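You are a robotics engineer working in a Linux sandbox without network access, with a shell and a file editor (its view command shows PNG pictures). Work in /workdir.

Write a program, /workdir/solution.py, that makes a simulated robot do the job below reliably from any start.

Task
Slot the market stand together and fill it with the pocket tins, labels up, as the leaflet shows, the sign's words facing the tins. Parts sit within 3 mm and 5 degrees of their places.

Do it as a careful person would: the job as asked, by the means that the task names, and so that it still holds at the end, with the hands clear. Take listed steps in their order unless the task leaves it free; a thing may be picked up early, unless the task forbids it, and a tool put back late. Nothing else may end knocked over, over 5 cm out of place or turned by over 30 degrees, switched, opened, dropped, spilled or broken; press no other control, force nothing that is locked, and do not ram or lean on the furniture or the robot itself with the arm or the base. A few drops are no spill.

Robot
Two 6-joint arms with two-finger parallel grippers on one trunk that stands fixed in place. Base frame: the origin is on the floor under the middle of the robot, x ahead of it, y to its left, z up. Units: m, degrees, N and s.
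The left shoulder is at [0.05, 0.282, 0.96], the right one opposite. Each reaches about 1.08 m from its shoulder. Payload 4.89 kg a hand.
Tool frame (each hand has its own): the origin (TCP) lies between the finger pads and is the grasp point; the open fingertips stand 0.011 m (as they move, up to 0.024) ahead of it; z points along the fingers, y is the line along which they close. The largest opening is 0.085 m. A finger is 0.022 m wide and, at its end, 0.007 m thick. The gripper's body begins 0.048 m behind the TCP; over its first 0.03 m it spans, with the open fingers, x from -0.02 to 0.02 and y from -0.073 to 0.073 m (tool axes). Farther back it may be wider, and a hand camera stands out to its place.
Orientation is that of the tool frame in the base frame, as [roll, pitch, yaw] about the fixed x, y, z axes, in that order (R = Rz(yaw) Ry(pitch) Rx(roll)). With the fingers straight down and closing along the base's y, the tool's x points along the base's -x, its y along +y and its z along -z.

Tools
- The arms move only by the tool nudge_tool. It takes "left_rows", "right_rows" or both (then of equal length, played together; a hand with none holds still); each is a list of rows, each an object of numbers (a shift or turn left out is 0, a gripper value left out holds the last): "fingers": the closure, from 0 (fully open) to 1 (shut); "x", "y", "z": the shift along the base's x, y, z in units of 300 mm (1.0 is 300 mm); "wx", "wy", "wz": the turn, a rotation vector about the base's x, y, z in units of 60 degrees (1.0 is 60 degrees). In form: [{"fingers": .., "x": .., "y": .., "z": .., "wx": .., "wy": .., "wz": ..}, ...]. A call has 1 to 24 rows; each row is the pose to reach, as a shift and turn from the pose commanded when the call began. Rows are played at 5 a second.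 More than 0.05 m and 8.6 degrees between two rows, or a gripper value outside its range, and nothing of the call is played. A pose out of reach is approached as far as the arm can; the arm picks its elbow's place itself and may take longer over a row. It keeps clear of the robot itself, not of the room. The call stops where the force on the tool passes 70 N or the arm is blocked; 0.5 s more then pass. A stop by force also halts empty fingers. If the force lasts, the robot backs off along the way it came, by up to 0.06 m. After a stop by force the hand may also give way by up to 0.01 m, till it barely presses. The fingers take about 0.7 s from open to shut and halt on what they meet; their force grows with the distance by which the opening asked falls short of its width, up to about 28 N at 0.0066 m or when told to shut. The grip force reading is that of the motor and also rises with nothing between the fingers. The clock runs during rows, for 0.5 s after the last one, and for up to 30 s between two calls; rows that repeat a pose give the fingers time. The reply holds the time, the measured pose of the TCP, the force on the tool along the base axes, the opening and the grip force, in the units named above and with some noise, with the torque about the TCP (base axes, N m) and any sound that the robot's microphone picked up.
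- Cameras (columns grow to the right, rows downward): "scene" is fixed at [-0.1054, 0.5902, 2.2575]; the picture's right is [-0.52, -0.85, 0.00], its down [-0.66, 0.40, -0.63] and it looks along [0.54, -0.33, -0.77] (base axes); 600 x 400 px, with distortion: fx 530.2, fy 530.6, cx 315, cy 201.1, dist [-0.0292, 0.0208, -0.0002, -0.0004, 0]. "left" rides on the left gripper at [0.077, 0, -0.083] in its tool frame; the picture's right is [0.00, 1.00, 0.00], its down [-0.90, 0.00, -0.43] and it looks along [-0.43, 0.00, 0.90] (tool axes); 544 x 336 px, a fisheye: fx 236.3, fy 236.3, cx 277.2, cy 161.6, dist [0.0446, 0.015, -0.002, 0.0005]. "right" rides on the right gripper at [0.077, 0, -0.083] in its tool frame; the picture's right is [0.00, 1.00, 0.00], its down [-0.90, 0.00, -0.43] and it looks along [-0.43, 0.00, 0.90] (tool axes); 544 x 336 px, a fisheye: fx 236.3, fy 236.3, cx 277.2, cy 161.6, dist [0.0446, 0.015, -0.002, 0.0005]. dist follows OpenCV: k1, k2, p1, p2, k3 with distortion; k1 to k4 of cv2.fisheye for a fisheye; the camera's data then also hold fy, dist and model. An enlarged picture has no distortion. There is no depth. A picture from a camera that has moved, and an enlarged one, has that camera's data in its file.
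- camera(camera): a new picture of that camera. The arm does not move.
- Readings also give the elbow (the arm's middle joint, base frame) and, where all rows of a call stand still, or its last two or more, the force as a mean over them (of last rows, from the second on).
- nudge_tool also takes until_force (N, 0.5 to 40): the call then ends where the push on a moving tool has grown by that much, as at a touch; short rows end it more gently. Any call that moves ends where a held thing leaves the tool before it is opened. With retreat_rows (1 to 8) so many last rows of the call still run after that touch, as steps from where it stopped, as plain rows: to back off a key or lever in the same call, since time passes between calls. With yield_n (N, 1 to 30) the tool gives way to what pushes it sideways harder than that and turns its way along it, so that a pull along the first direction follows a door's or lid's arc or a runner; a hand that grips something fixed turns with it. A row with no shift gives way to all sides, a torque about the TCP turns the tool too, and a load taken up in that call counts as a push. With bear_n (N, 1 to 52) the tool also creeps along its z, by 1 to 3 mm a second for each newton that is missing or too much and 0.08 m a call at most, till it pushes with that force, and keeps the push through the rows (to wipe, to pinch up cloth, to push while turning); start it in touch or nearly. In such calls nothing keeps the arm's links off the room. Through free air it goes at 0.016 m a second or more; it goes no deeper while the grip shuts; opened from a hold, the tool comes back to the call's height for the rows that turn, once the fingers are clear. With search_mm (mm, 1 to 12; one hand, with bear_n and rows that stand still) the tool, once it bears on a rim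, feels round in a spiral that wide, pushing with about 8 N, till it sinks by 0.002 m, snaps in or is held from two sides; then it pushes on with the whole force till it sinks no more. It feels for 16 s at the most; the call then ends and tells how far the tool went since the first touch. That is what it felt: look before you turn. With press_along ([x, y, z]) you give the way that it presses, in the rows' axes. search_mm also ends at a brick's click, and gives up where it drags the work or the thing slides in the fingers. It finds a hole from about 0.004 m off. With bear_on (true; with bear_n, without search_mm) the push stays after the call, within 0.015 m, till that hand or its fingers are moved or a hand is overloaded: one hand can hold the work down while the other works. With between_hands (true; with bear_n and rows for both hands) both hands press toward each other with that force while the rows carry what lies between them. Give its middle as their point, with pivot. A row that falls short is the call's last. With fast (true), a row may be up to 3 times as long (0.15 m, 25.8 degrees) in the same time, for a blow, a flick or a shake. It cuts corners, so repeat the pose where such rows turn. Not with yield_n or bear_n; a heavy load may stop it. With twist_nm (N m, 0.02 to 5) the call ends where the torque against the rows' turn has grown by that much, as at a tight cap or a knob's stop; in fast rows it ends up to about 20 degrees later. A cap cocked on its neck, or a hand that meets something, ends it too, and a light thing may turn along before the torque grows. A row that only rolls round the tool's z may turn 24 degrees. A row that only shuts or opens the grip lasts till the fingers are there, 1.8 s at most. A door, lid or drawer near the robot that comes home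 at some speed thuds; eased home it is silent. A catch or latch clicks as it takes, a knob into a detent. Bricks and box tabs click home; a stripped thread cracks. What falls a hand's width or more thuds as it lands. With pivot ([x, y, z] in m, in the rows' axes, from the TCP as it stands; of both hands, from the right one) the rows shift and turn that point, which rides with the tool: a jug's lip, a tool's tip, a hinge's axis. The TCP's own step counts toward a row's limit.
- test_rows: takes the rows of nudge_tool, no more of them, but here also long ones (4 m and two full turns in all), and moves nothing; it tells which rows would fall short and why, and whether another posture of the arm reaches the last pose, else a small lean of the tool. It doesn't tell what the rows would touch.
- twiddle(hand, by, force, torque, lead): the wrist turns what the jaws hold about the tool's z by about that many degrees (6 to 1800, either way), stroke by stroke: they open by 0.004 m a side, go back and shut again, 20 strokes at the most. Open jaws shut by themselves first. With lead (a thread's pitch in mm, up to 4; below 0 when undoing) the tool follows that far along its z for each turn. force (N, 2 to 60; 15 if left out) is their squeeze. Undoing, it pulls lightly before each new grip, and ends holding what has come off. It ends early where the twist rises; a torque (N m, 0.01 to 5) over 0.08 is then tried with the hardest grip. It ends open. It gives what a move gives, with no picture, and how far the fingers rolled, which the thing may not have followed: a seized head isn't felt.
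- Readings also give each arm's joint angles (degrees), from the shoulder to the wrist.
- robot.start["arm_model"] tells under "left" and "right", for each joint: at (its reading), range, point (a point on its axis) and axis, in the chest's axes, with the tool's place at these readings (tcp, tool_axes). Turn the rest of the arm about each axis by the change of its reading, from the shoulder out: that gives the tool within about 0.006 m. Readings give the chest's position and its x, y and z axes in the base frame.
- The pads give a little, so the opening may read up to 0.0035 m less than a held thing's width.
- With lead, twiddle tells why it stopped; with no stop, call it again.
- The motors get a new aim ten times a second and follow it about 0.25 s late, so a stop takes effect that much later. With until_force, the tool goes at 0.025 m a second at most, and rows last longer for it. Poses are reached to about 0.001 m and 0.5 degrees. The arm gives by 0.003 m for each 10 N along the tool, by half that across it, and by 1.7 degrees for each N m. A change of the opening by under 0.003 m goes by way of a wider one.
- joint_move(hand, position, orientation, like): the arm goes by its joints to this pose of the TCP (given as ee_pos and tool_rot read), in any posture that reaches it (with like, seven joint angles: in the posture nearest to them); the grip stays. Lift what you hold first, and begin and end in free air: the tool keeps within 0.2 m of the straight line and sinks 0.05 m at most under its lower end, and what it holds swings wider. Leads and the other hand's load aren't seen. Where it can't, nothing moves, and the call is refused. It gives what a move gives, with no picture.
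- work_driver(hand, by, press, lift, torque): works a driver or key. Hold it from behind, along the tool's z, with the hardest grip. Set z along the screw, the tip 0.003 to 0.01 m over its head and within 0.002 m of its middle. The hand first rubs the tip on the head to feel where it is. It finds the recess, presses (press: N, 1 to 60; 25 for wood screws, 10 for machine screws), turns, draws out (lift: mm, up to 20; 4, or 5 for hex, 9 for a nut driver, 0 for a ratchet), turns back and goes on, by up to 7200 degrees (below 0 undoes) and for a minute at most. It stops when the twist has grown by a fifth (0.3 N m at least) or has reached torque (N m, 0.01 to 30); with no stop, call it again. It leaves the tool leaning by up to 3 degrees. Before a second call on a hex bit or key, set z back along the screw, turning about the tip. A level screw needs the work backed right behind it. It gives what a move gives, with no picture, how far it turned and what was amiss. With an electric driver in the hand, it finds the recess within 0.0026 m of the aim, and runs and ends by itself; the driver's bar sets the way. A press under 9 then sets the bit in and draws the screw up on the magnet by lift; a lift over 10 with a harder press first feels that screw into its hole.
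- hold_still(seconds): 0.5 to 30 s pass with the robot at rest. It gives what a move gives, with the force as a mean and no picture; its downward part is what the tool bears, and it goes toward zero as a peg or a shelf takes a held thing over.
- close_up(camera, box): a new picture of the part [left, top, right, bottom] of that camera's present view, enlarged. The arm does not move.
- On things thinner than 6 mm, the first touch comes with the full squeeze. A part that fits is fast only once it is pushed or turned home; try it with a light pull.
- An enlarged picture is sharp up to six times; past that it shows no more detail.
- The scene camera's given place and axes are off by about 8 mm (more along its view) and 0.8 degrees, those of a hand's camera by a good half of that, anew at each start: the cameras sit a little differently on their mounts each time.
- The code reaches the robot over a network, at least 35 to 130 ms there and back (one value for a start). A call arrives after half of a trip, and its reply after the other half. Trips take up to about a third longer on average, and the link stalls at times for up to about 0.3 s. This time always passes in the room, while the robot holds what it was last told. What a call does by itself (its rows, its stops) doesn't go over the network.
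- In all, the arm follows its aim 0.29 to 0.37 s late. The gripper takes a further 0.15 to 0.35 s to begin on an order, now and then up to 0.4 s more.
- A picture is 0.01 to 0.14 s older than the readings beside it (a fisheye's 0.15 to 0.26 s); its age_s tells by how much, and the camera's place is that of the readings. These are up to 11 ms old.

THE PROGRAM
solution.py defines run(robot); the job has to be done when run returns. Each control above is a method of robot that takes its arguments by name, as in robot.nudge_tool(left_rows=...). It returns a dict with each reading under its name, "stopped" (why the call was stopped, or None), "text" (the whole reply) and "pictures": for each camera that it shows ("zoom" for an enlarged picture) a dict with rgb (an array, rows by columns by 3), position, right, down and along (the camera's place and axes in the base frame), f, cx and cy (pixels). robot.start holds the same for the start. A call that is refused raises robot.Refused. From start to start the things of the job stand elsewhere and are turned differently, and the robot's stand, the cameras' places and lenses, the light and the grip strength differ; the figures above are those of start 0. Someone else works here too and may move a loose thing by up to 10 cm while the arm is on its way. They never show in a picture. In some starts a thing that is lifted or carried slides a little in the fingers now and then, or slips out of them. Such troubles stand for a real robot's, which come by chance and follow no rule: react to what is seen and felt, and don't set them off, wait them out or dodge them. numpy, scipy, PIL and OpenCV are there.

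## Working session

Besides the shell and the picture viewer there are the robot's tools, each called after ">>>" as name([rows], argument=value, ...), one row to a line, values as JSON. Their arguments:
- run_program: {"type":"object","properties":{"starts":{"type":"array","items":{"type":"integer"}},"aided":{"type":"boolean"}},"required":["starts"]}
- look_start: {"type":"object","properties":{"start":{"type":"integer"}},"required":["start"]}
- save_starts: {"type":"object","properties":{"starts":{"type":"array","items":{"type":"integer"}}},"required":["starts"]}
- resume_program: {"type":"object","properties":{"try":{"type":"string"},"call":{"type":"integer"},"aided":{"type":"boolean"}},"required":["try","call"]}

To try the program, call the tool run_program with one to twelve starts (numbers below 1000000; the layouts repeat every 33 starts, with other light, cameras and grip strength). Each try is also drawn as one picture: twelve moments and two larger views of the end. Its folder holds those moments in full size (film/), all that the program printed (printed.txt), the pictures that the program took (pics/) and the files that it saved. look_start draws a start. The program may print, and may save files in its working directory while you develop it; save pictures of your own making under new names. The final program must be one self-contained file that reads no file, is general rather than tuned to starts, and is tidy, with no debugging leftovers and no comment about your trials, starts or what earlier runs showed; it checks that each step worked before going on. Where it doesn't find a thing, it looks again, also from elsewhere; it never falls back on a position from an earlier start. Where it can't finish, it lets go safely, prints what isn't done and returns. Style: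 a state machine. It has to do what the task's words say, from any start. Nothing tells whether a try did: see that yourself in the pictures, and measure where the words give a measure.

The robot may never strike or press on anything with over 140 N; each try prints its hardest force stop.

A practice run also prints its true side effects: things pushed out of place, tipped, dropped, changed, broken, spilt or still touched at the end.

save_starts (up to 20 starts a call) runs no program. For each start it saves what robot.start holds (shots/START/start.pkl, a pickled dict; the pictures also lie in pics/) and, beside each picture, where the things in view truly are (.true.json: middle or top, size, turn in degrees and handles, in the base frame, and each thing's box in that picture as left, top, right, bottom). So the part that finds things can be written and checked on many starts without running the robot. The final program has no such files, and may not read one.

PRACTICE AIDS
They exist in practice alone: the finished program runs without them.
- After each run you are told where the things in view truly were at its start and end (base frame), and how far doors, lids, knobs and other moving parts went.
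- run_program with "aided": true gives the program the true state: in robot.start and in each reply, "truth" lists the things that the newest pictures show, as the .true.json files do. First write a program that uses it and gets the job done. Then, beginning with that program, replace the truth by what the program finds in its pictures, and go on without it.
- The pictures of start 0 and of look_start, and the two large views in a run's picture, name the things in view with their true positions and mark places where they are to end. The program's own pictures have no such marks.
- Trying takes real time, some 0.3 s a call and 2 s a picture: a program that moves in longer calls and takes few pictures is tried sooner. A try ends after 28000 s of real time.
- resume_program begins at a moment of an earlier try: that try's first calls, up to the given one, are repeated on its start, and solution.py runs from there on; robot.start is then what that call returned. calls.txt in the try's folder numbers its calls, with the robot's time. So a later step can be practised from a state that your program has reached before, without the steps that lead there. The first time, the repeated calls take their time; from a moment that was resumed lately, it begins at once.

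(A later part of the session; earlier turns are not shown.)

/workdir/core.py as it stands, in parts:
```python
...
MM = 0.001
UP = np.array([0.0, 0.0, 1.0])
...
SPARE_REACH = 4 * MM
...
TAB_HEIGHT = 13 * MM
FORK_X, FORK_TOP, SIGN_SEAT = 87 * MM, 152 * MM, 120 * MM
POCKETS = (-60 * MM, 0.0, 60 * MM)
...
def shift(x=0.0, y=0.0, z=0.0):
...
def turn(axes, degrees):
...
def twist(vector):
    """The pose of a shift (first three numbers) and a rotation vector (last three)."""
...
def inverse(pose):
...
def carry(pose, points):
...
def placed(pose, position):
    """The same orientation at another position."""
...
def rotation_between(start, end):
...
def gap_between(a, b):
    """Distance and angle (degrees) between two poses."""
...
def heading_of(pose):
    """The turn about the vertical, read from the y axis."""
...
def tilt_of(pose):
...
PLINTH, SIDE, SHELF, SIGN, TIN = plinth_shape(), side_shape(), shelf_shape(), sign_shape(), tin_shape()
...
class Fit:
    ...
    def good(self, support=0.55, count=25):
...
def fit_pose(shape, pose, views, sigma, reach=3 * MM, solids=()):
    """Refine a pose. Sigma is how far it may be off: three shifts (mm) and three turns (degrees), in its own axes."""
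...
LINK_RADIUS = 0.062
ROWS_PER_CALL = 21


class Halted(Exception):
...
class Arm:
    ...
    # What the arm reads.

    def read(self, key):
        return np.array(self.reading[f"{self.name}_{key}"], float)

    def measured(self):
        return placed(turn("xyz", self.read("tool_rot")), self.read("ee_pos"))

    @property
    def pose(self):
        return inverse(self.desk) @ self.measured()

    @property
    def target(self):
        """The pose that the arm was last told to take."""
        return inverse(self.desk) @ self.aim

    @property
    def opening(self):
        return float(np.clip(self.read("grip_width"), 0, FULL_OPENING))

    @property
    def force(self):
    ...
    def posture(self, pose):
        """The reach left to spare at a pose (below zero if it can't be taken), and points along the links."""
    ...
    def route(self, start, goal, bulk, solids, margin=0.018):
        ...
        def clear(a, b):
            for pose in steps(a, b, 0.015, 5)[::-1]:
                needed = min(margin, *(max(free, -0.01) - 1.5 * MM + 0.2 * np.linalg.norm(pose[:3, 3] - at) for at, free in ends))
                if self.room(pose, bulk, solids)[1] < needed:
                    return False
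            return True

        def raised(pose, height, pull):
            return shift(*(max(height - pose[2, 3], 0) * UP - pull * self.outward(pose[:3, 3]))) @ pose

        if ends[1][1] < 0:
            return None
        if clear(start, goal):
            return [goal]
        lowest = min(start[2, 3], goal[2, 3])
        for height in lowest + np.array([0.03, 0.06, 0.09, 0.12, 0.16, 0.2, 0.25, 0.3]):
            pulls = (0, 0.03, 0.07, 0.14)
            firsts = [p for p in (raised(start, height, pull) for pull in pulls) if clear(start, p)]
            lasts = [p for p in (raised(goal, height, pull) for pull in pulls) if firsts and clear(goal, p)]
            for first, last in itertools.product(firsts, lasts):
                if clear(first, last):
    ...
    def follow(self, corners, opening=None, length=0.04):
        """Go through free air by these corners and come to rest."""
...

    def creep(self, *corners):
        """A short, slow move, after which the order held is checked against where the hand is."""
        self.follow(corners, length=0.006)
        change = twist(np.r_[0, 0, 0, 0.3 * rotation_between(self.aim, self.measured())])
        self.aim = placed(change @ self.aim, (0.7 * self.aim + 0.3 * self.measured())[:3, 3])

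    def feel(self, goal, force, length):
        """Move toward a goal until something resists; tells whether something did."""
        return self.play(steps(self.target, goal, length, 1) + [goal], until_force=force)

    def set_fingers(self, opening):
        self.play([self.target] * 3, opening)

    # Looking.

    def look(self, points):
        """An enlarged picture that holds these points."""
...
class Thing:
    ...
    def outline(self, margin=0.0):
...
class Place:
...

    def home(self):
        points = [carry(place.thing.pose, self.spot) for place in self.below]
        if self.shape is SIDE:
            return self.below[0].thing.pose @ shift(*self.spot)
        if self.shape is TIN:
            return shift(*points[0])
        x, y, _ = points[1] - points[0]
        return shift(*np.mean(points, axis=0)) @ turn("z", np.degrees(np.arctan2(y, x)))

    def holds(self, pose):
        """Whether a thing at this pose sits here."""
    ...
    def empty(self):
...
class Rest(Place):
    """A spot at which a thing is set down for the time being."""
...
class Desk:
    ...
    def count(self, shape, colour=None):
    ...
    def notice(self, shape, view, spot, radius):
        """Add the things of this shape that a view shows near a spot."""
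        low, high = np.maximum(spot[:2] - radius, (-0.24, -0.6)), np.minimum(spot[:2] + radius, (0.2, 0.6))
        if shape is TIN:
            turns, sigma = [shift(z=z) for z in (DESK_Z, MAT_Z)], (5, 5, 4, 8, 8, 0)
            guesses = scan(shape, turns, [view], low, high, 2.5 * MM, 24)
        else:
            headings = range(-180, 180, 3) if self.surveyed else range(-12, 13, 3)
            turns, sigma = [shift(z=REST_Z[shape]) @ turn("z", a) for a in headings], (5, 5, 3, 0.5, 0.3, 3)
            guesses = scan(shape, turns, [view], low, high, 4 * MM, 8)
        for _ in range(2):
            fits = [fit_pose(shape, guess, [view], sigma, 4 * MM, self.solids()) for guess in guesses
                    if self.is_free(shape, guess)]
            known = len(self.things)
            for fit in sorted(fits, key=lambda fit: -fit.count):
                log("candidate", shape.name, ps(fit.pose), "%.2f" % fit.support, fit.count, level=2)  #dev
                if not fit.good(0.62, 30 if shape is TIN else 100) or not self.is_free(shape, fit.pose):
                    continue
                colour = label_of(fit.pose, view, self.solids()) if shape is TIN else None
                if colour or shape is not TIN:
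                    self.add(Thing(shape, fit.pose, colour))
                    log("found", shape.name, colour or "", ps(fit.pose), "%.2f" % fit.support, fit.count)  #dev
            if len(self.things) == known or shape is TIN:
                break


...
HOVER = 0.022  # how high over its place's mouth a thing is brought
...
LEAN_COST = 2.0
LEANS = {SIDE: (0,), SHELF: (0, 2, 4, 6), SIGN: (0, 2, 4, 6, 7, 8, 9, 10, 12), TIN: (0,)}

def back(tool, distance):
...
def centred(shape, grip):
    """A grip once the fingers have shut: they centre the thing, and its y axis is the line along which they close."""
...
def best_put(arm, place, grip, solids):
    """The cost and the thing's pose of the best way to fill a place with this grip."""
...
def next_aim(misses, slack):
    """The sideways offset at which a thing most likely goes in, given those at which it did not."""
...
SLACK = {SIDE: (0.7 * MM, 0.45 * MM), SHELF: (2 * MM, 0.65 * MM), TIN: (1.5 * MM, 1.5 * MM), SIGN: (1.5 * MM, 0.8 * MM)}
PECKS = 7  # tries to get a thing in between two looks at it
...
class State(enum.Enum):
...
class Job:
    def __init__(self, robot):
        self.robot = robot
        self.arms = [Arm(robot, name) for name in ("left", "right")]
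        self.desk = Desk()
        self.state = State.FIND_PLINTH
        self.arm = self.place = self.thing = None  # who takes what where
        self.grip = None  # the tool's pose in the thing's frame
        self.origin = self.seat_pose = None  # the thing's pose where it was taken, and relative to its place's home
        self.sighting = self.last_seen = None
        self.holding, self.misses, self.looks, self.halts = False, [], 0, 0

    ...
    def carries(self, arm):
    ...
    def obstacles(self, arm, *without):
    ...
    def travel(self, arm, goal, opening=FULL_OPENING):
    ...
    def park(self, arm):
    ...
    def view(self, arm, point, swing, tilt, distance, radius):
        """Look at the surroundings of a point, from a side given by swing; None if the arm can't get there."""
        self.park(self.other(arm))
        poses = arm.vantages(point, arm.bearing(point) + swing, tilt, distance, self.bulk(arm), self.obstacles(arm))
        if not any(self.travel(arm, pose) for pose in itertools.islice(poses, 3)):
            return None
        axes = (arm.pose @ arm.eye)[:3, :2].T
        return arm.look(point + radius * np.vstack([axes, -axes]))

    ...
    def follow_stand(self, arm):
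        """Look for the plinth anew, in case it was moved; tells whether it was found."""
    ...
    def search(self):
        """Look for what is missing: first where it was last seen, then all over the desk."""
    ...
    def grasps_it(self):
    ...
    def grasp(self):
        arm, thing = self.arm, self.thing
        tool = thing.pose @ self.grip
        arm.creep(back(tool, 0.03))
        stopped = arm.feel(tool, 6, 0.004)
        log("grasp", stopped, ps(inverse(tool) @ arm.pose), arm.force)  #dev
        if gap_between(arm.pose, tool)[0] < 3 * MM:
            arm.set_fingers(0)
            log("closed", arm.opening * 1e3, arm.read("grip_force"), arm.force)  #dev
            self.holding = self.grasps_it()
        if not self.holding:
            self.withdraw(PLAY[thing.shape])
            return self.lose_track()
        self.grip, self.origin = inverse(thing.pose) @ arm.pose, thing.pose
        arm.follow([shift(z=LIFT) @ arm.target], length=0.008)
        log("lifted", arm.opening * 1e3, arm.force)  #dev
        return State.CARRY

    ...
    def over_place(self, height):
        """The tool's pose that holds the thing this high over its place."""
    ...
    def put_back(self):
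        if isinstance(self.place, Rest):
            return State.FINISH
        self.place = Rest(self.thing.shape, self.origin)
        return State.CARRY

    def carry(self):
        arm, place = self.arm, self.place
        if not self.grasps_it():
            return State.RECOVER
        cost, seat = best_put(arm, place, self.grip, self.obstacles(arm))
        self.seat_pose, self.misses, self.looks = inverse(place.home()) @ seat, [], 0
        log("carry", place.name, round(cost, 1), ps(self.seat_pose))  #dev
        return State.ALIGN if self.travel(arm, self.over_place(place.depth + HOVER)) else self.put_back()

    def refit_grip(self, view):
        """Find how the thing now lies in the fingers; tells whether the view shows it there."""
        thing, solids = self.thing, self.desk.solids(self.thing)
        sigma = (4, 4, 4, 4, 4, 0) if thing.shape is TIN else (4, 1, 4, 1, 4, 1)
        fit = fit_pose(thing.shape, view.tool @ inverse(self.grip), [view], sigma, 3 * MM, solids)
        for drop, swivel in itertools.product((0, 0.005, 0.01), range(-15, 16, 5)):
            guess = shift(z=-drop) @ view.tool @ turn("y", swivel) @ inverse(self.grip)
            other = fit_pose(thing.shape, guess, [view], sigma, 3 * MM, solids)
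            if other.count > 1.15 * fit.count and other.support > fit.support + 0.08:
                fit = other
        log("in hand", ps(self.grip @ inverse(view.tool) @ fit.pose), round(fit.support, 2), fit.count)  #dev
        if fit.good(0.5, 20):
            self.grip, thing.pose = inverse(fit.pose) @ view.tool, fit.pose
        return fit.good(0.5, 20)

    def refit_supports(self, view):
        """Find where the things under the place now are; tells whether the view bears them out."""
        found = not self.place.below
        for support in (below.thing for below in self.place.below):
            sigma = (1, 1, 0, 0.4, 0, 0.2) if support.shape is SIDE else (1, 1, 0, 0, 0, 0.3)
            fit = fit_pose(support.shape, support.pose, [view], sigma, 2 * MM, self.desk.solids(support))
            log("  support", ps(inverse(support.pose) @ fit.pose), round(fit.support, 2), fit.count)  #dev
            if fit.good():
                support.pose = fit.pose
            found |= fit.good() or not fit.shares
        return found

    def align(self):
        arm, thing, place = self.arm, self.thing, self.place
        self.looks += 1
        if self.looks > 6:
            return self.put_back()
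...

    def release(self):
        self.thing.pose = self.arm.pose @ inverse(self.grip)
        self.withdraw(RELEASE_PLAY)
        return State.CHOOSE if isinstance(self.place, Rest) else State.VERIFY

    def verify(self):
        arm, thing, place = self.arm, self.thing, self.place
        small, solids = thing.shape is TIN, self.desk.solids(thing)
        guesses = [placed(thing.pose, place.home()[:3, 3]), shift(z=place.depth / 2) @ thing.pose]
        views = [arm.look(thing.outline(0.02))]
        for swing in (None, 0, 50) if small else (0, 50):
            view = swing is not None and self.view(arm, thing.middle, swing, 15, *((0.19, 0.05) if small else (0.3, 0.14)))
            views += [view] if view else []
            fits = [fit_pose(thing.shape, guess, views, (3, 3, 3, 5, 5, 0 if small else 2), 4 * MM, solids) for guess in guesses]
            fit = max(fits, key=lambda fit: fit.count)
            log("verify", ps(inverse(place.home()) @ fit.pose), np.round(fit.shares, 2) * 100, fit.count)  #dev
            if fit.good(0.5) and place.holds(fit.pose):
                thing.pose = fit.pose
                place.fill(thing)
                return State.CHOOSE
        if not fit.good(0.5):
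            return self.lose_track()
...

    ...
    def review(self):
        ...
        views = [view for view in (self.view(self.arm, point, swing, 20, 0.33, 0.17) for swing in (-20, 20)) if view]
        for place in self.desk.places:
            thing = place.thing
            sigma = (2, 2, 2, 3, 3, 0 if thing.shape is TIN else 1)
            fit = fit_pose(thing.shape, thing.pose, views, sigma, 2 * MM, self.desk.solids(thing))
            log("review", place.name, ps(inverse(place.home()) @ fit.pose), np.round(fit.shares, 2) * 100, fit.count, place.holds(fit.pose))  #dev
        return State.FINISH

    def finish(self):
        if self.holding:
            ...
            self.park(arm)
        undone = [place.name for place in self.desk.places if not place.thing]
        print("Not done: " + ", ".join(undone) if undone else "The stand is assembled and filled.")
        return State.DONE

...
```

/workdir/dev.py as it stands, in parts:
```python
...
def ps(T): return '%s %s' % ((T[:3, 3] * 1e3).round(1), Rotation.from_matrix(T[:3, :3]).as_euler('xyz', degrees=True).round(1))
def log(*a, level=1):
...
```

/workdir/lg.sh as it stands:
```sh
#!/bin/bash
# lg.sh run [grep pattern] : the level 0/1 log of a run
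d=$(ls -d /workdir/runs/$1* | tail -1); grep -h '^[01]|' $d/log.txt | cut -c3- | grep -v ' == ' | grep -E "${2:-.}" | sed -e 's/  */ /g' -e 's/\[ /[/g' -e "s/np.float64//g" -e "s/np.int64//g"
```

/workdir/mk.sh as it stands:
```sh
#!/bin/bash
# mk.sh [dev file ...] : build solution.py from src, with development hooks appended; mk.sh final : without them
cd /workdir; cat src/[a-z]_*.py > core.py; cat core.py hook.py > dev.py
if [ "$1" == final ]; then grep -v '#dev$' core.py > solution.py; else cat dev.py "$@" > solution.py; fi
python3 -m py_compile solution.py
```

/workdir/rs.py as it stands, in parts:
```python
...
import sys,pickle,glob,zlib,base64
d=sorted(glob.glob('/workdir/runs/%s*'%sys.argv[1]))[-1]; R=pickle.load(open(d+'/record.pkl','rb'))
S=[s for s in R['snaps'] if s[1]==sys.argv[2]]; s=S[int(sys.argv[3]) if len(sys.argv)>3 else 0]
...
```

```bash
cd /workdir && cat > ed.py <<'E'
def sub(path, old, new, count=1):
    path='/workdir/src/'+{'a':'a_geometry','b':'b_vision','c':'c_arm','d':'d_world','e':'e_plan','f':'f_job'}[path]+'.py'
    s=open(path).read(); assert old in s, (path, old[:60]); open(path,'w').write(s.replace(old,new,count))
def between(path, a, b, new):
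    path='/workdir/src/'+{'a':'a_geometry','b':'b_vision','c':'c_arm','d':'d_world','e':'e_plan','f':'f_job'}[path]+'.py'
    s=open(path).read(); i=s.index(a); j=s.index(b,i); open(path,'w').write(s[:i]+new+s[j:])
E
python3 - <<'E'
from ed import *
sub('c','max(free, -0.01)','max(free, -0.05)')
sub('c','''        if ends[1][1] < 0:
            return None
''','''        if self.posture(goal)[0] < SPARE_REACH:
            return None
''')
between('c','    def creep(','    def feel(','''    def creep(self, *corners):
        """A short, slow move, after which the order held is checked against where the hand is; gives the miss."""
        self.follow(corners, length=0.006)
        miss = gap_between(self.aim, self.measured())[0]
        share = 0.3 if miss < SETTLED else 0.85
        change = twist(np.r_[0, 0, 0, 0.3 * rotation_between(self.aim, self.measured())])
        self.aim = placed(change @ self.aim, ((1 - share) * self.aim + share * self.measured())[:3, 3])
        return miss

    def settle(self, goal):
        """Creep to a pose in free air, again if the hand ends up beside it."""
        for _ in range(3):
            if self.creep(goal) < SETTLED:
                break

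''')
sub('c','ROWS_PER_CALL = 21\n','ROWS_PER_CALL = 21\nSETTLED = 1.4 * MM\n')
sub('e','10, 12), TIN','10, 12, 14), TIN')
sub('d','''        low, high = np.maximum(spot[:2] - radius, (-0.24, -0.6)), np.minimum(spot[:2] + radius, (0.2, 0.6))
''','''        front = -0.24 if shape is TIN else -0.21
        low, high = np.maximum(spot[:2] - radius, (front, -0.6)), np.minimum(spot[:2] + radius, (0.2, 0.6))
''')
sub('f','''        self.park(self.other(arm))
        poses''','''        if not self.carries(self.other(arm)):
            self.park(self.other(arm))
        poses''')
sub('f','''        arm.creep(back(tool, 0.03))
''','''        arm.settle(back(tool, 0.03))
''')
sub('f','''        self.grip, self.origin = inverse(thing.pose) @ arm.pose, thing.pose
''','''        self.grip = centred(thing.shape, inverse(thing.pose) @ arm.pose)
        self.origin = arm.pose @ inverse(self.grip)
''')
between('f','    def carry(self):','    def release(self):','''    def carry(self):
        arm, place = self.arm, self.place
        if not self.grasps_it():
            return State.RECOVER
        cost, seat = best_put(arm, place, self.grip, self.obstacles(arm))
        self.seat_pose, self.misses = inverse(place.home()) @ seat, []
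        log("carry", place.name, round(cost, 1), ps(self.seat_pose))  #dev
        possible = cost < np.inf or isinstance(place, Rest)
        return State.ALIGN if possible and self.travel(arm, self.over_place(place.depth + HOVER)) else self.put_back()

    def refit_grip(self, views):
        """Find whether the thing has slid or swivelled between the pads."""
        thing, tool, solids = self.thing, views[0].tool, self.desk.solids(self.thing)
        sigma = (3, 0.4, 3, 0.3, 4, 0.3)
        fit = fit_pose(thing.shape, tool @ inverse(self.grip), views, sigma, 1.2 * MM, solids)
        if fit.support < 0.78:
            slides = itertools.product((0, -0.005, 0.005), (0, -0.004, -0.008, -0.013), range(-24, 25, 6))
            guesses = [tool @ turn("y", swivel) @ inverse(shift(x, 0, -z) @ self.grip) @ np.eye(4) for x, z, swivel in slides]
            other = max((fit_pose(thing.shape, guess, views, sigma, 3 * MM, solids) for guess in guesses),
                        key=lambda fit: fit.count * fit.support)
            fit = other if other.support > fit.support + 0.15 else fit
        distance, angle = gap_between(fit.pose, tool @ inverse(self.grip))
        log("in hand", ps(self.grip @ inverse(tool) @ fit.pose), np.round(fit.shares, 2) * 100, fit.count)  #dev
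        if fit.good(0.65, 20) and (thing.shape is not TIN or distance > 3 * MM or angle > 5):
            self.grip, thing.pose = inverse(fit.pose) @ tool, fit.pose

    def refit_supports(self, views):
        """Find where the things under the place now are; tells whether the views bear them out."""
        found = not self.place.below
        for support in (below.thing for below in self.place.below):
            sigma = (1, 1, 0, 0.4, 0, 0.2) if support.shape is SIDE else (1, 1, 0, 0, 0, 0.3)
            fit = fit_pose(support.shape, support.pose, views, sigma, 2 * MM, self.desk.solids(support))
            log("  support", ps(inverse(support.pose) @ fit.pose), np.round(fit.shares, 2) * 100, fit.count)  #dev
            if fit.good():
                support.pose = fit.pose
            found |= fit.good() or support is not self.desk.plinth
        return found

    def align(self):
        """Look at the thing over its place, and bring it close above."""
        arm, other, thing, place = self.arm, self.other(self.arm), self.thing, self.place
        if not self.grasps_it():
            return State.RECOVER
        self.looks += 1
        if self.looks > 12 or (len(self.misses) >= 4 * PECKS and not isinstance(place, Rest)):
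            return self.put_back()
        thing.pose, before = arm.pose @ inverse(self.grip), self.over_place(0)
        views = [arm.look(np.vstack([thing.outline(0.03), carry(place.home(), thing.shape.skin)]))]
        if thing.shape is SIGN and other.calibrated:  # its own hand sees the sign only edge on
            views += filter(None, [self.view(other, thing.middle - 0.02 * UP, 0, 30, 0.36, 0.14)])
        self.refit_grip(views)
        if not self.refit_supports(views) and self.looks == 1 and self.follow_stand(arm):
            return State.CARRY
        distance, angle = gap_between(before, self.over_place(0))
        if distance > 4 * MM or angle > 3:
            return State.CARRY
        arm.settle(self.over_place(place.depth + 4 * MM))
        return State.SEAT

    def seat(self):
        """Lower the thing till it touches; while that is on its place's rim, lift it a little and try beside."""
        arm, place = self.arm, self.place
        height, seated = place.depth + 2.5 * MM, 4 * MM if place.shape is TIN else 3 * MM
        if place.shape is SIGN and tilt_of(self.seat_pose) > 3:
            seated = 10.5 * MM  # leaning, it wedges once its notches have taken, and slides home when let go
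        for _ in range(PECKS):
            aside = shift(*next_aim(self.misses, SLACK[place.shape]))
            if self.misses:
                lifted = max(arm.target[2, 3], self.over_place(height)[2, 3])
                arm.creep(placed(arm.target, [*arm.target[:2, 3], lifted]), aside @ self.over_place(height))
            arm.feel(aside @ self.over_place(-3 * MM), 4, 1.5 * MM)
            offset = (arm.pose - self.over_place(0))[:3, 3]
            if seated < offset[2] < place.depth - 4 * MM:
                arm.feel(shift(z=-offset[2] - 3 * MM) @ arm.target, 8, 1.5 * MM)
                offset = (arm.pose - self.over_place(0))[:3, 3]
            log("peck", aside[:2, 3] * 1e3, offset * 1e3, np.degrees(rotation_between(self.over_place(0), arm.pose)), arm.force)  #dev
            if not self.grasps_it():
                return State.RECOVER
            if offset[2] < seated:
                return State.RELEASE
            self.misses.append(offset[:2])
            height = offset[2] + 2.5 * MM
        if place.shape in (TIN, SHELF) and (len(self.misses) > PECKS or isinstance(place, Rest)):
            return State.RELEASE  # it lies steady where it is, and can be taken up again
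        arm.creep(shift(z=place.depth + HOVER / 2 - offset[2]) @ arm.target)
        return State.ALIGN

''')
sub('f',"inverse(shift(x, 0, -z) @ self.grip) @ np.eye(4)","inverse(shift(x, 0, -z) @ self.grip)")
sub('f','''        self.origin = arm.pose @ inverse(self.grip)
''','''        self.origin, self.looks = arm.pose @ inverse(self.grip), 0
''')
sub('f','''        self.place = Rest(self.thing.shape, self.origin)
''','''        self.place, self.looks = Rest(self.thing.shape, self.origin), 0
''')
sub('f','''        guesses = [placed(thing.pose, place.home()[:3, 3]), shift(z=place.depth / 2) @ thing.pose]
''','''        upright = place.home() @ turn("z", heading_of(self.seat_pose))
        guesses = [upright, placed(upright, thing.pose[:3, 3])]
        guesses += [shift(z=place.rise / 2) @ upright @ turn("y", roll) for roll in (-4, 4)] + [shift(z=place.rise) @ upright]
''')
sub('d','''    def home(self):
        points''','''    @property
    def rise(self):
        """How much too high a thing lies that has not gone in."""
        return NOTCH if self.shape is SIGN else self.depth

    def home(self):
        points''')
sub('a','FORK_X, FORK_TOP, SIGN_SEAT = 87 * MM, 152 * MM, 120 * MM','FORK_X, FORK_TOP, SIGN_SEAT, NOTCH = 87 * MM, 152 * MM, 120 * MM, 12 * MM')
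between('f','''            log("review"''','    def finish(','''            log("review", place.name, ps(inverse(place.home()) @ fit.pose), np.round(fit.shares, 2) * 100, fit.count, place.holds(fit.pose), level=2 - (fit.support < 0.6 or not place.holds(fit.pose)))  #dev
            if fit.shares and (max(fit.shares) < 0.45 or not place.holds(fit.pose)):
                doubted.append(place)
        self.doubted = [place for place in doubted if place.shape in (SIDE, SHELF)]
        for place in doubted:
            if place not in self.doubted:
                place.empty()
        return State.FINISH if doubted == self.doubted else State.CHOOSE

''')
sub('f','''        for place in self.desk.places:
            thing = place.thing
''','''        doubted = []
        for place in self.desk.places:
            thing = place.thing
''')
sub('f','if not place.thing]\n        print','if not place.thing or place in self.doubted]\n        print')
sub('f','self.holding, self.misses, self.looks, self.halts = False, [], 0, 0','self.holding, self.misses, self.doubted, self.looks, self.halts = False, [], [], 0, 0')
E
./mk.sh; cat > sm.py <<'E'
# sm.py RUNPREFIX : one-line summaries and anything unusual in the logs
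import sys,glob,re
for d in sorted(glob.glob('/workdir/runs/%s*'%sys.argv[1])):
    try: L=[l[2:] for l in open(d+'/log.txt').read().split('\n') if l[:1] in '01' and l]
    except Exception as e: print(d,'no log'); continue
    st=[l.split('== ')[1] for l in L if ' == ' in l]
    pecks=[]; 
    for l in L:
        if ' carry ' in l: pecks.append(0)
        if ' peck ' in l: pecks[-1]+=1
    print(d.split('/')[-1],'pecks',''.join(str(p) if p<10 else '(%d)'%p for p in pecks),{k:st.count(k) for k in('SEARCH','RECOVER','CHOOSE','ALIGN','REVIEW') if st.count(k)!={'CHOOSE':16,'ALIGN':15,'REVIEW':1}.get(k,0)},L[-1])
    for l in L:
        odd=any(k in l for k in('HALTED','SOUND','review','cost inf'))
        m=re.search(r'in hand \[([^\]]*)\] \[([^\]]*)\]',l)
        if m and (max(abs(float(x)) for x in m[1].split())>2.5 or max(abs(float(x)) for x in m[2].split())>2.5): odd=True
        m=re.search(r'(inspect|approach) .*\] \[[^\]]*\]\W+(?:np.float64\()?([0-9.]+)',l)
        if m and m[1]=='inspect' and float(m[2])<.6: odd=True
        if 'inspect None' in l or 'inspect False' in l or (' grasp ' in l and 'None' not in l): odd=True
        if odd: print('    ',re.sub(r' +',' ',l.replace('np.float64','').replace('np.int64',''))[:170])
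E
```

```text
(no output)
```

>>> run_program(starts=[0,14,10,22,28,3])

```text
start 0: the program ran to its end; ended at 760 s after 392 calls; force stops 0; side effects: none; picture: runs/015_start0/film.png
truly, at the start (base frame, m): stand plinth middle [0.838, 0.002, 0.751], turned -90.0 degrees; stepped side middle [0.837, -0.368, 0.825], turned -90.0 degrees; stepped side middle [0.837, -0.42, 0.825], turned -90.0 degrees; tin shelf middle [0.831, 0.391, 0.762], turned -2.0 degrees; calendula pocket tin middle [0.659, -0.327, 0.749], turned 8.0 degrees; calendula pocket tin middle [0.65, -0.254, 0.749], turned -79.0 degrees; calendula pocket tin middle [0.913, -0.19, 0.758], turned -16.0 degrees; tin shelf middle [0.827, 0.313, 0.762], turned -2.0 degrees; comfrey pocket tin middle [0.729, -0.168, 0.758], turned 1.0 degrees; comfrey pocket tin middle [0.808, -0.184, 0.758], turned 25.0 degrees; comfrey pocket tin middle [0.913, -0.25, 0.758], turned 84.0 degrees; tin shelf middle [0.824, 0.235, 0.762], turned -2.0 degrees; lavender pocket tin middle [0.661, 0.027, 0.749], turned -20.0 degrees; lavender pocket tin middle [0.759, -0.297, 0.758], turned 113.0 degrees; lavender pocket tin middle [0.913, -0.31, 0.758], turned -176.0 degrees; green sign middle [0.821, 0.165, 0.78], turned -2.0 degrees
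truly, at the end (base frame, m): stand plinth middle [0.838, 0.002, 0.751], turned -90.0 degrees; stepped side middle [0.844, -0.096, 0.824], turned -90.0 degrees; stepped side middle [0.844, 0.1, 0.824], turned -90.0 degrees; tin shelf middle [0.773, 0.002, 0.787], turned -90.0 degrees; calendula pocket tin middle [0.773, 0.003, 0.797], turned 23.0 degrees; calendula pocket tin middle [0.774, 0.063, 0.797], turned -64.0 degrees; calendula pocket tin middle [0.772, -0.058, 0.797], turned -76.0 degrees; tin shelf middle [0.832, 0.001, 0.817], turned -90.0 degrees; comfrey pocket tin middle [0.833, 0.0, 0.827], turned -29.0 degrees; comfrey pocket tin middle [0.832, 0.06, 0.827], turned 24.0 degrees; comfrey pocket tin middle [0.833, -0.06, 0.827], turned 69.0 degrees; tin shelf middle [0.89, 0.001, 0.847], turned -90.0 degrees; lavender pocket tin middle [0.89, 0.0, 0.857], turned -19.0 degrees; lavender pocket tin middle [0.889, 0.06, 0.857], turned 128.0 degrees; lavender pocket tin middle [0.889, -0.06, 0.857], turned -176.0 degrees; green sign middle [0.931, 0.0, 0.899], turned -90.0 degrees
The stand is assembled and filled.
392 760s cpu 83 s

start 14: the program ran to its end; ended at 807 s after 429 calls; force stops 0; side effects: none; picture: runs/015_start14/film.png
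truly, at the start (base frame, m): stand plinth middle [0.629, -0.556, 0.751], turned -135.0 degrees; stepped side middle [0.364, -0.824, 0.825], turned -135.0 degrees; stepped side middle [0.327, -0.861, 0.825], turned -135.0 degrees; tin shelf middle [0.894, -0.271, 0.762], turned -44.0 degrees; calendula pocket tin middle [0.445, -0.738, 0.758], turned -135.0 degrees; calendula pocket tin middle [0.279, -0.691, 0.754], turned 10.0 degrees; calendula pocket tin middle [0.474, -0.688, 0.758], turned -55.0 degrees; tin shelf middle [0.841, -0.328, 0.762], turned -44.0 degrees; comfrey pocket tin middle [0.31, -0.61, 0.749], turned -151.0 degrees; comfrey pocket tin middle [0.384, -0.538, 0.749], turned 170.0 degrees; comfrey pocket tin middle [0.501, -0.794, 0.758], turned 39.0 degrees; tin shelf middle [0.787, -0.384, 0.762], turned -44.0 degrees; lavender pocket tin middle [0.445, -0.613, 0.758], turned 177.0 degrees; lavender pocket tin middle [0.379, -0.649, 0.758], turned 131.0 degrees; lavender pocket tin middle [0.459, -0.837, 0.758], turned 139.0 degrees; green sign middle [0.738, -0.435, 0.78], turned -44.0 degrees
truly, at the end (base frame, m): stand plinth middle [0.629, -0.556, 0.751], turned -135.0 degrees; stepped side middle [0.703, -0.491, 0.824], turned -135.0 degrees; stepped side middle [0.564, -0.629, 0.824], turned -135.0 degrees; tin shelf middle [0.583, -0.509, 0.787], turned 45.0 degrees; calendula pocket tin middle [0.54, -0.551, 0.797], turned -76.0 degrees; calendula pocket tin middle [0.626, -0.466, 0.797], turned 174.0 degrees; calendula pocket tin middle [0.583, -0.509, 0.797], turned -41.0 degrees; tin shelf middle [0.624, -0.55, 0.817], turned 45.0 degrees; comfrey pocket tin middle [0.665, -0.508, 0.827], turned 32.0 degrees; comfrey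 pocket tin middle [0.623, -0.551, 0.827], turned -152.0 degrees; comfrey pocket tin middle [0.581, -0.592, 0.827], turned 24.0 degrees; tin shelf middle [0.665, -0.591, 0.847], turned 45.0 degrees; lavender pocket tin middle [0.664, -0.591, 0.857], turned -169.0 degrees; lavender pocket tin middle [0.706, -0.549, 0.857], turned 147.0 degrees; lavender pocket tin middle [0.622, -0.633, 0.857], turned 140.0 degrees; green sign middle [0.694, -0.622, 0.899], turned 45.0 degrees
The stand is assembled and filled.
429 807s cpu 58 s

start 10: the program ran to its end; ended at 736 s after 368 calls; force stops 0; side effects: none; picture: runs/015_start10/film.png
truly, at the start (base frame, m): stand plinth middle [0.888, -0.048, 0.751], turned -90.0 degrees; stepped side middle [0.887, -0.418, 0.825], turned -90.0 degrees; stepped side middle [0.887, -0.47, 0.825], turned -90.0 degrees; tin shelf middle [0.867, 0.35, 0.762], turned 4.0 degrees; calendula pocket tin middle [0.883, -0.3, 0.758], turned -90.0 degrees; calendula pocket tin middle [0.718, 0.007, 0.749], turned 169.0 degrees; calendula pocket tin middle [0.731, -0.235, 0.754], turned 94.0 degrees; tin shelf middle [0.873, 0.272, 0.762], turned 4.0 degrees; comfrey pocket tin middle [0.724, -0.164, 0.749], turned 120.0 degrees; comfrey pocket tin middle [0.822, -0.341, 0.758], turned -96.0 degrees; comfrey pocket tin middle [0.963, -0.3, 0.758], turned 84.0 degrees; tin shelf middle [0.878, 0.194, 0.762], turned 4.0 degrees; lavender pocket tin middle [0.71, -0.3, 0.749], turned -111.0 degrees; lavender pocket tin middle [0.827, -0.213, 0.758], turned -23.0 degrees; lavender pocket tin middle [0.963, -0.36, 0.758], turned -176.0 degrees; green sign middle [0.884, 0.124, 0.78], turned 4.0 degrees
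truly, at the end (base frame, m): stand plinth middle [0.887, -0.049, 0.751], turned -90.0 degrees; stepped side middle [0.894, 0.049, 0.824], turned -90.0 degrees; stepped side middle [0.894, -0.147, 0.824], turned -90.0 degrees; tin shelf middle [0.823, -0.049, 0.787], turned -90.0 degrees; calendula pocket tin middle [0.823, -0.11, 0.797], turned -90.0 degrees; calendula pocket tin middle [0.824, 0.012, 0.797], turned 169.0 degrees; calendula pocket tin middle [0.823, -0.049, 0.797], turned 108.0 degrees; tin shelf middle [0.882, -0.049, 0.817], turned -90.0 degrees; comfrey pocket tin middle [0.882, 0.01, 0.827], turned 135.0 degrees; comfrey pocket tin middle [0.882, -0.05, 0.827], turned -83.0 degrees; comfrey pocket tin middle [0.882, -0.11, 0.827], turned 54.0 degrees; tin shelf middle [0.939, -0.048, 0.847], turned -90.0 degrees; lavender pocket tin middle [0.94, 0.011, 0.857], turned -97.0 degrees; lavender pocket tin middle [0.938, -0.048, 0.857], turned -9.0 degrees; lavender pocket tin middle [0.938, -0.109, 0.857], turned -157.0 degrees; green sign middle [0.981, -0.048, 0.899], turned -90.0 degrees
The stand is assembled and filled.
368 736s cpu 64 s

start 22: the program ran to its end; ended at 728 s after 348 calls; force stops 0; side effects: none; picture: runs/015_start22/film.png
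truly, at the start (base frame, m): stand plinth middle [0.838, 0.002, 0.751], turned -90.0 degrees; stepped side middle [0.837, -0.368, 0.825], turned -90.0 degrees; stepped side middle [0.837, -0.42, 0.825], turned -90.0 degrees; tin shelf middle [0.828, 0.41, 0.762], turned 4.0 degrees; calendula pocket tin middle [0.655, -0.3, 0.749], turned 90.0 degrees; calendula pocket tin middle [0.841, -0.475, 0.749], turned 40.0 degrees; calendula pocket tin middle [0.913, -0.19, 0.758], turned -16.0 degrees; tin shelf middle [0.834, 0.332, 0.762], turned 4.0 degrees; comfrey pocket tin middle [0.662, -0.209, 0.749], turned -70.0 degrees; comfrey pocket tin middle [0.65, -0.135, 0.749], turned 31.0 degrees; comfrey pocket tin middle [0.913, -0.25, 0.758], turned 84.0 degrees; tin shelf middle [0.839, 0.254, 0.762], turned 4.0 degrees; lavender pocket tin middle [0.654, 0.049, 0.749], turned -123.0 degrees; lavender pocket tin middle [0.747, -0.181, 0.758], turned 2.0 degrees; lavender pocket tin middle [0.759, -0.313, 0.758], turned -100.0 degrees; green sign middle [0.844, 0.184, 0.78], turned 4.0 degrees
truly, at the end (base frame, m): stand plinth middle [0.838, 0.002, 0.751], turned -90.0 degrees; stepped side middle [0.845, -0.096, 0.824], turned -90.0 degrees; stepped side middle [0.846, 0.1, 0.824], turned -90.0 degrees; tin shelf middle [0.774, 0.002, 0.787], turned -91.0 degrees; calendula pocket tin middle [0.775, 0.062, 0.797], turned 104.0 degrees; calendula pocket tin middle [0.774, 0.004, 0.797], turned 129.0 degrees; calendula pocket tin middle [0.773, -0.057, 0.797], turned -32.0 degrees; tin shelf middle [0.832, 0.002, 0.817], turned -90.0 degrees; comfrey pocket tin middle [0.832, 0.003, 0.827], turned -54.0 degrees; comfrey pocket tin middle [0.832, 0.064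, 0.827], turned 30.0 degrees; comfrey pocket tin middle [0.832, -0.056, 0.827], turned 98.0 degrees; tin shelf middle [0.89, 0.002, 0.847], turned -90.0 degrees; lavender pocket tin middle [0.888, -0.058, 0.857], turned -169.0 degrees; lavender pocket tin middle [0.889, 0.003, 0.857], turned 18.0 degrees; lavender pocket tin middle [0.889, 0.063, 0.857], turned -70.0 degrees; green sign middle [0.933, 0.001, 0.899], turned -90.0 degrees
The stand is assembled and filled.
348 728s cpu 101 s

start 28: the program ran to its end; ended at 662 s after 323 calls; force stops 0; side effects: none; picture: runs/015_start28/film.png
truly, at the start (base frame, m): stand plinth middle [0.888, 0.002, 0.751], turned -90.0 degrees; stepped side middle [0.87, -0.376, 0.825], turned -97.0 degrees; stepped side middle [0.864, -0.427, 0.825], turned -97.0 degrees; tin shelf middle [0.887, 0.387, 0.762], turned -3.0 degrees; calendula pocket tin middle [0.882, -0.258, 0.758], turned -97.0 degrees; calendula pocket tin middle [0.728, -0.287, 0.755], turned 26.0 degrees; calendula pocket tin middle [0.969, -0.209, 0.758], turned -23.0 degrees; tin shelf middle [0.882, 0.309, 0.762], turned -3.0 degrees; comfrey pocket tin middle [0.707, 0.055, 0.749], turned -37.0 degrees; comfrey pocket tin middle [0.712, -0.366, 0.754], turned -150.0 degrees; comfrey pocket tin middle [0.88, -0.197, 0.758], turned 159.0 degrees; tin shelf middle [0.878, 0.231, 0.762], turned -3.0 degrees; lavender pocket tin middle [0.806, -0.214, 0.758], turned -103.0 degrees; lavender pocket tin middle [0.749, -0.186, 0.757], turned 83.0 degrees; lavender pocket tin middle [0.953, -0.328, 0.758], turned 177.0 degrees; green sign middle [0.874, 0.161, 0.78], turned -3.0 degrees
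truly, at the end (base frame, m): stand plinth middle [0.888, 0.002, 0.751], turned -90.0 degrees; stepped side middle [0.896, -0.096, 0.824], turned -90.0 degrees; stepped side middle [0.896, 0.1, 0.824], turned -90.0 degrees; tin shelf middle [0.825, 0.001, 0.787], turned -90.0 degrees; calendula pocket tin middle [0.825, 0.002, 0.797], turned -52.0 degrees; calendula pocket tin middle [0.825, 0.061, 0.797], turned 54.0 degrees; calendula pocket tin middle [0.825, -0.058, 0.797], turned -9.0 degrees; tin shelf middle [0.882, 0.002, 0.817], turned -90.0 degrees; comfrey pocket tin middle [0.881, 0.002, 0.827], turned -36.0 degrees; comfrey pocket tin middle [0.882, 0.063, 0.827], turned -123.0 degrees; comfrey pocket tin middle [0.882, -0.058, 0.827], turned 174.0 degrees; tin shelf middle [0.941, 0.002, 0.847], turned -90.0 degrees; lavender pocket tin middle [0.942, 0.003, 0.857], turned -88.0 degrees; lavender pocket tin middle [0.942, 0.063, 0.857], turned 98.0 degrees; lavender pocket tin middle [0.942, -0.057, 0.857], turned -169.0 degrees; green sign middle [0.983, 0.003, 0.899], turned -90.0 degrees
The stand is assembled and filled.
323 662s cpu 79 s

start 3: the program ran to its end; ended at 789 s after 419 calls; force stops 0; side effects: none; picture: runs/015_start3/film.png
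truly, at the start (base frame, m): stand plinth middle [0.838, 0.002, 0.751], turned -90.0 degrees; stepped side middle [0.837, -0.357, 0.825], turned -90.0 degrees; stepped side middle [0.837, -0.409, 0.825], turned -90.0 degrees; tin shelf middle [0.807, 0.401, 0.762], turned 8.0 degrees; calendula pocket tin middle [0.767, -0.298, 0.758], turned 128.0 degrees; calendula pocket tin middle [0.658, -0.23, 0.749], turned -57.0 degrees; calendula pocket tin middle [0.913, -0.179, 0.758], turned -16.0 degrees; tin shelf middle [0.817, 0.324, 0.762], turned 8.0 degrees; comfrey pocket tin middle [0.67, 0.004, 0.749], turned -175.0 degrees; comfrey pocket tin middle [0.681, -0.124, 0.749], turned 177.0 degrees; comfrey pocket tin middle [0.913, -0.239, 0.758], turned 84.0 degrees; tin shelf middle [0.827, 0.246, 0.762], turned 8.0 degrees; lavender pocket tin middle [0.765, -0.208, 0.758], turned -112.0 degrees; lavender pocket tin middle [0.657, -0.342, 0.749], turned 27.0 degrees; lavender pocket tin middle [0.913, -0.299, 0.758], turned -176.0 degrees; green sign middle [0.836, 0.177, 0.78], turned 8.0 degrees
truly, at the end (base frame, m): stand plinth middle [0.838, 0.002, 0.751], turned -90.0 degrees; stepped side middle [0.844, -0.096, 0.824], turned -90.0 degrees; stepped side middle [0.845, 0.1, 0.824], turned -90.0 degrees; tin shelf middle [0.774, 0.002, 0.787], turned -90.0 degrees; calendula pocket tin middle [0.774, 0.001, 0.797], turned 172.0 degrees; calendula pocket tin middle [0.774, 0.062, 0.797], turned -42.0 degrees; calendula pocket tin middle [0.775, 0.005, 0.816], turned -50.0 degrees; tin shelf middle [0.832, 0.002, 0.817], turned -90.0 degrees; comfrey pocket tin middle [0.67, 0.004, 0.749], turned -175.0 degrees; comfrey pocket tin middle [0.681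, -0.124, 0.749], turned 177.0 degrees; comfrey pocket tin middle [0.913, -0.238, 0.758], turned 84.0 degrees; tin shelf middle [0.889, 0.002, 0.847], turned -90.0 degrees; lavender pocket tin middle [0.765, -0.207, 0.758], turned -112.0 degrees; lavender pocket tin middle [0.657, -0.342, 0.749], turned 27.0 degrees; lavender pocket tin middle [0.913, -0.298, 0.758], turned -176.0 degrees; green sign middle [0.836, 0.177, 0.78], turned 8.0 degrees
Not done: calendula tin 3, comfrey tin 1, comfrey tin 2, comfrey tin 3, lavender tin 1, lavender tin 2, lavender tin 3, sign
419 789s cpu 99 s
```

```bash
cd /workdir; python3 sm.py 015 | cut -c1-190 | head -60;  ./lg.sh 015_start3 | sed -n '/calendula tin 3 cost/,$p' | cut -c1-150 | head -32
```

```text
015_start0 pecks 1(14)111111121211121 {'SEARCH': 1, 'CHOOSE': 19, 'ALIGN': 19, 'REVIEW': 2} 392 760s cpu 83 s
     80 160s in hand [-3.5 -0. 2.3] [0. 3. 0.] [77.] 88
     103 203s in hand [-4.1 -0.1 2.8] [0.1 4. 0.1] [82.] 89
     204 398s calendula tin 3 cost inf False
     371 722s review calendula tin 3 [ 3.6 -0.9 0.8] [-0.3 -2. 30. ] [85. 85.] 82 False
015_start10 pecks 48110101110111111113 {'SEARCH': 1, 'RECOVER': 1, 'CHOOSE': 19, 'ALIGN': 18} 368 736s cpu 64 s
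     93 187s in hand [ 2.8 0. -0.3] [ 0. -2.7 0. ] [86.] 118
     209 414s HALTED stopped in row 8 (left hand): the held thing left the tool; the commanded pose is now the measured one
     350 698s in hand [-1.6 0.1 2.6] [ 0. -0.6 -0.1] [100. 88.] 298
015_start14 pecks 41111116121111(28)22 {'SEARCH': 2, 'CHOOSE': 19, 'ALIGN': 21} 429 807s cpu 58 s
     154 300s in hand [-2.6 0. -1. ] [ 0.1 -0.4 -0. ] [79.] 45
     428 804s review sign [ 1.6 -2.2 0.4] [ 0.2 -0.2 -0.2] [49. 46.] 185 True
015_start22 pecks 111111111111115 {'SEARCH': 2, 'CHOOSE': 18} 348 728s cpu 101 s
     33 80s inspect ('[ 5.7 98.8 -9.1] [ 0.2 0.1 -0.3]', (0.08), (27))
     166 346s calendula tin 2 cost inf False
     198 405s in hand [ 4.6 0.6 -0.7] [-0.1 -8.7 -0. ] [51.] 26
     214 437s in hand [13.3 0.3 -8. ] [ -0. -11.7 -0. ] [43.] 23
     244 494s in hand [ 16.7 0.4 -13.9] [-0.1 -8.3 -0. ] [58.] 32
     274 559s in hand [12.4 0. -6.9] [-0. -7.2 -0. ] [58.] 33
     304 621s in hand [ 9.9 0.9 -8.7] [-0.1 -6.1 -0. ] [60.] 30
015_start28 pecks 111111111111115 {'SEARCH': 1, 'CHOOSE': 17} 323 662s cpu 79 s
     154 326s calendula tin 3 cost inf False
015_start3 pecks 013110111(14) {'SEARCH': 9, 'CHOOSE': 17, 'ALIGN': 11, 'REVIEW': 0} 419 789s cpu 99 s
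     41 95s in hand [ 1.8 1.3 -19.5] [-0.5 -0.1 -0.2] [90.] 129
     124 257s in hand [-0.3 0.5 -5.5] [ 0.1 -1.9 -0.5] [94.] 161
     160 333s in hand [-3.4 -0. 2.2] [-0.1 -4.1 0. ] [63.] 36
     207 418s in hand [-11.8 -0.3 -5.6] [ 0.1 24.6 0. ] [57.] 32
     225 448s in hand [-5.3 -0.2 0.1] [ 0.1 22.5 0. ] [54.] 30
     247 482s calendula tin 3 cost inf False
     266 513s calendula tin 3 cost inf False
     290 561s calendula tin 3 cost inf False
     310 594s calendula tin 3 cost inf False
     330 627s calendula tin 3 cost inf False
     354 673s calendula tin 3 cost inf False
     374 706s calendula tin 3 cost inf False
     394 738s calendula tin 3 cost inf False
247 482s calendula tin 3 cost inf False
266 513s calendula tin 3 cost inf False
290 561s calendula tin 3 cost inf False
310 594s calendula tin 3 cost inf False
330 627s calendula tin 3 cost inf False
354 673s calendula tin 3 cost inf False
374 706s calendula tin 3 cost inf False
394 738s calendula tin 3 cost inf False
419 789s cpu 99 s
```

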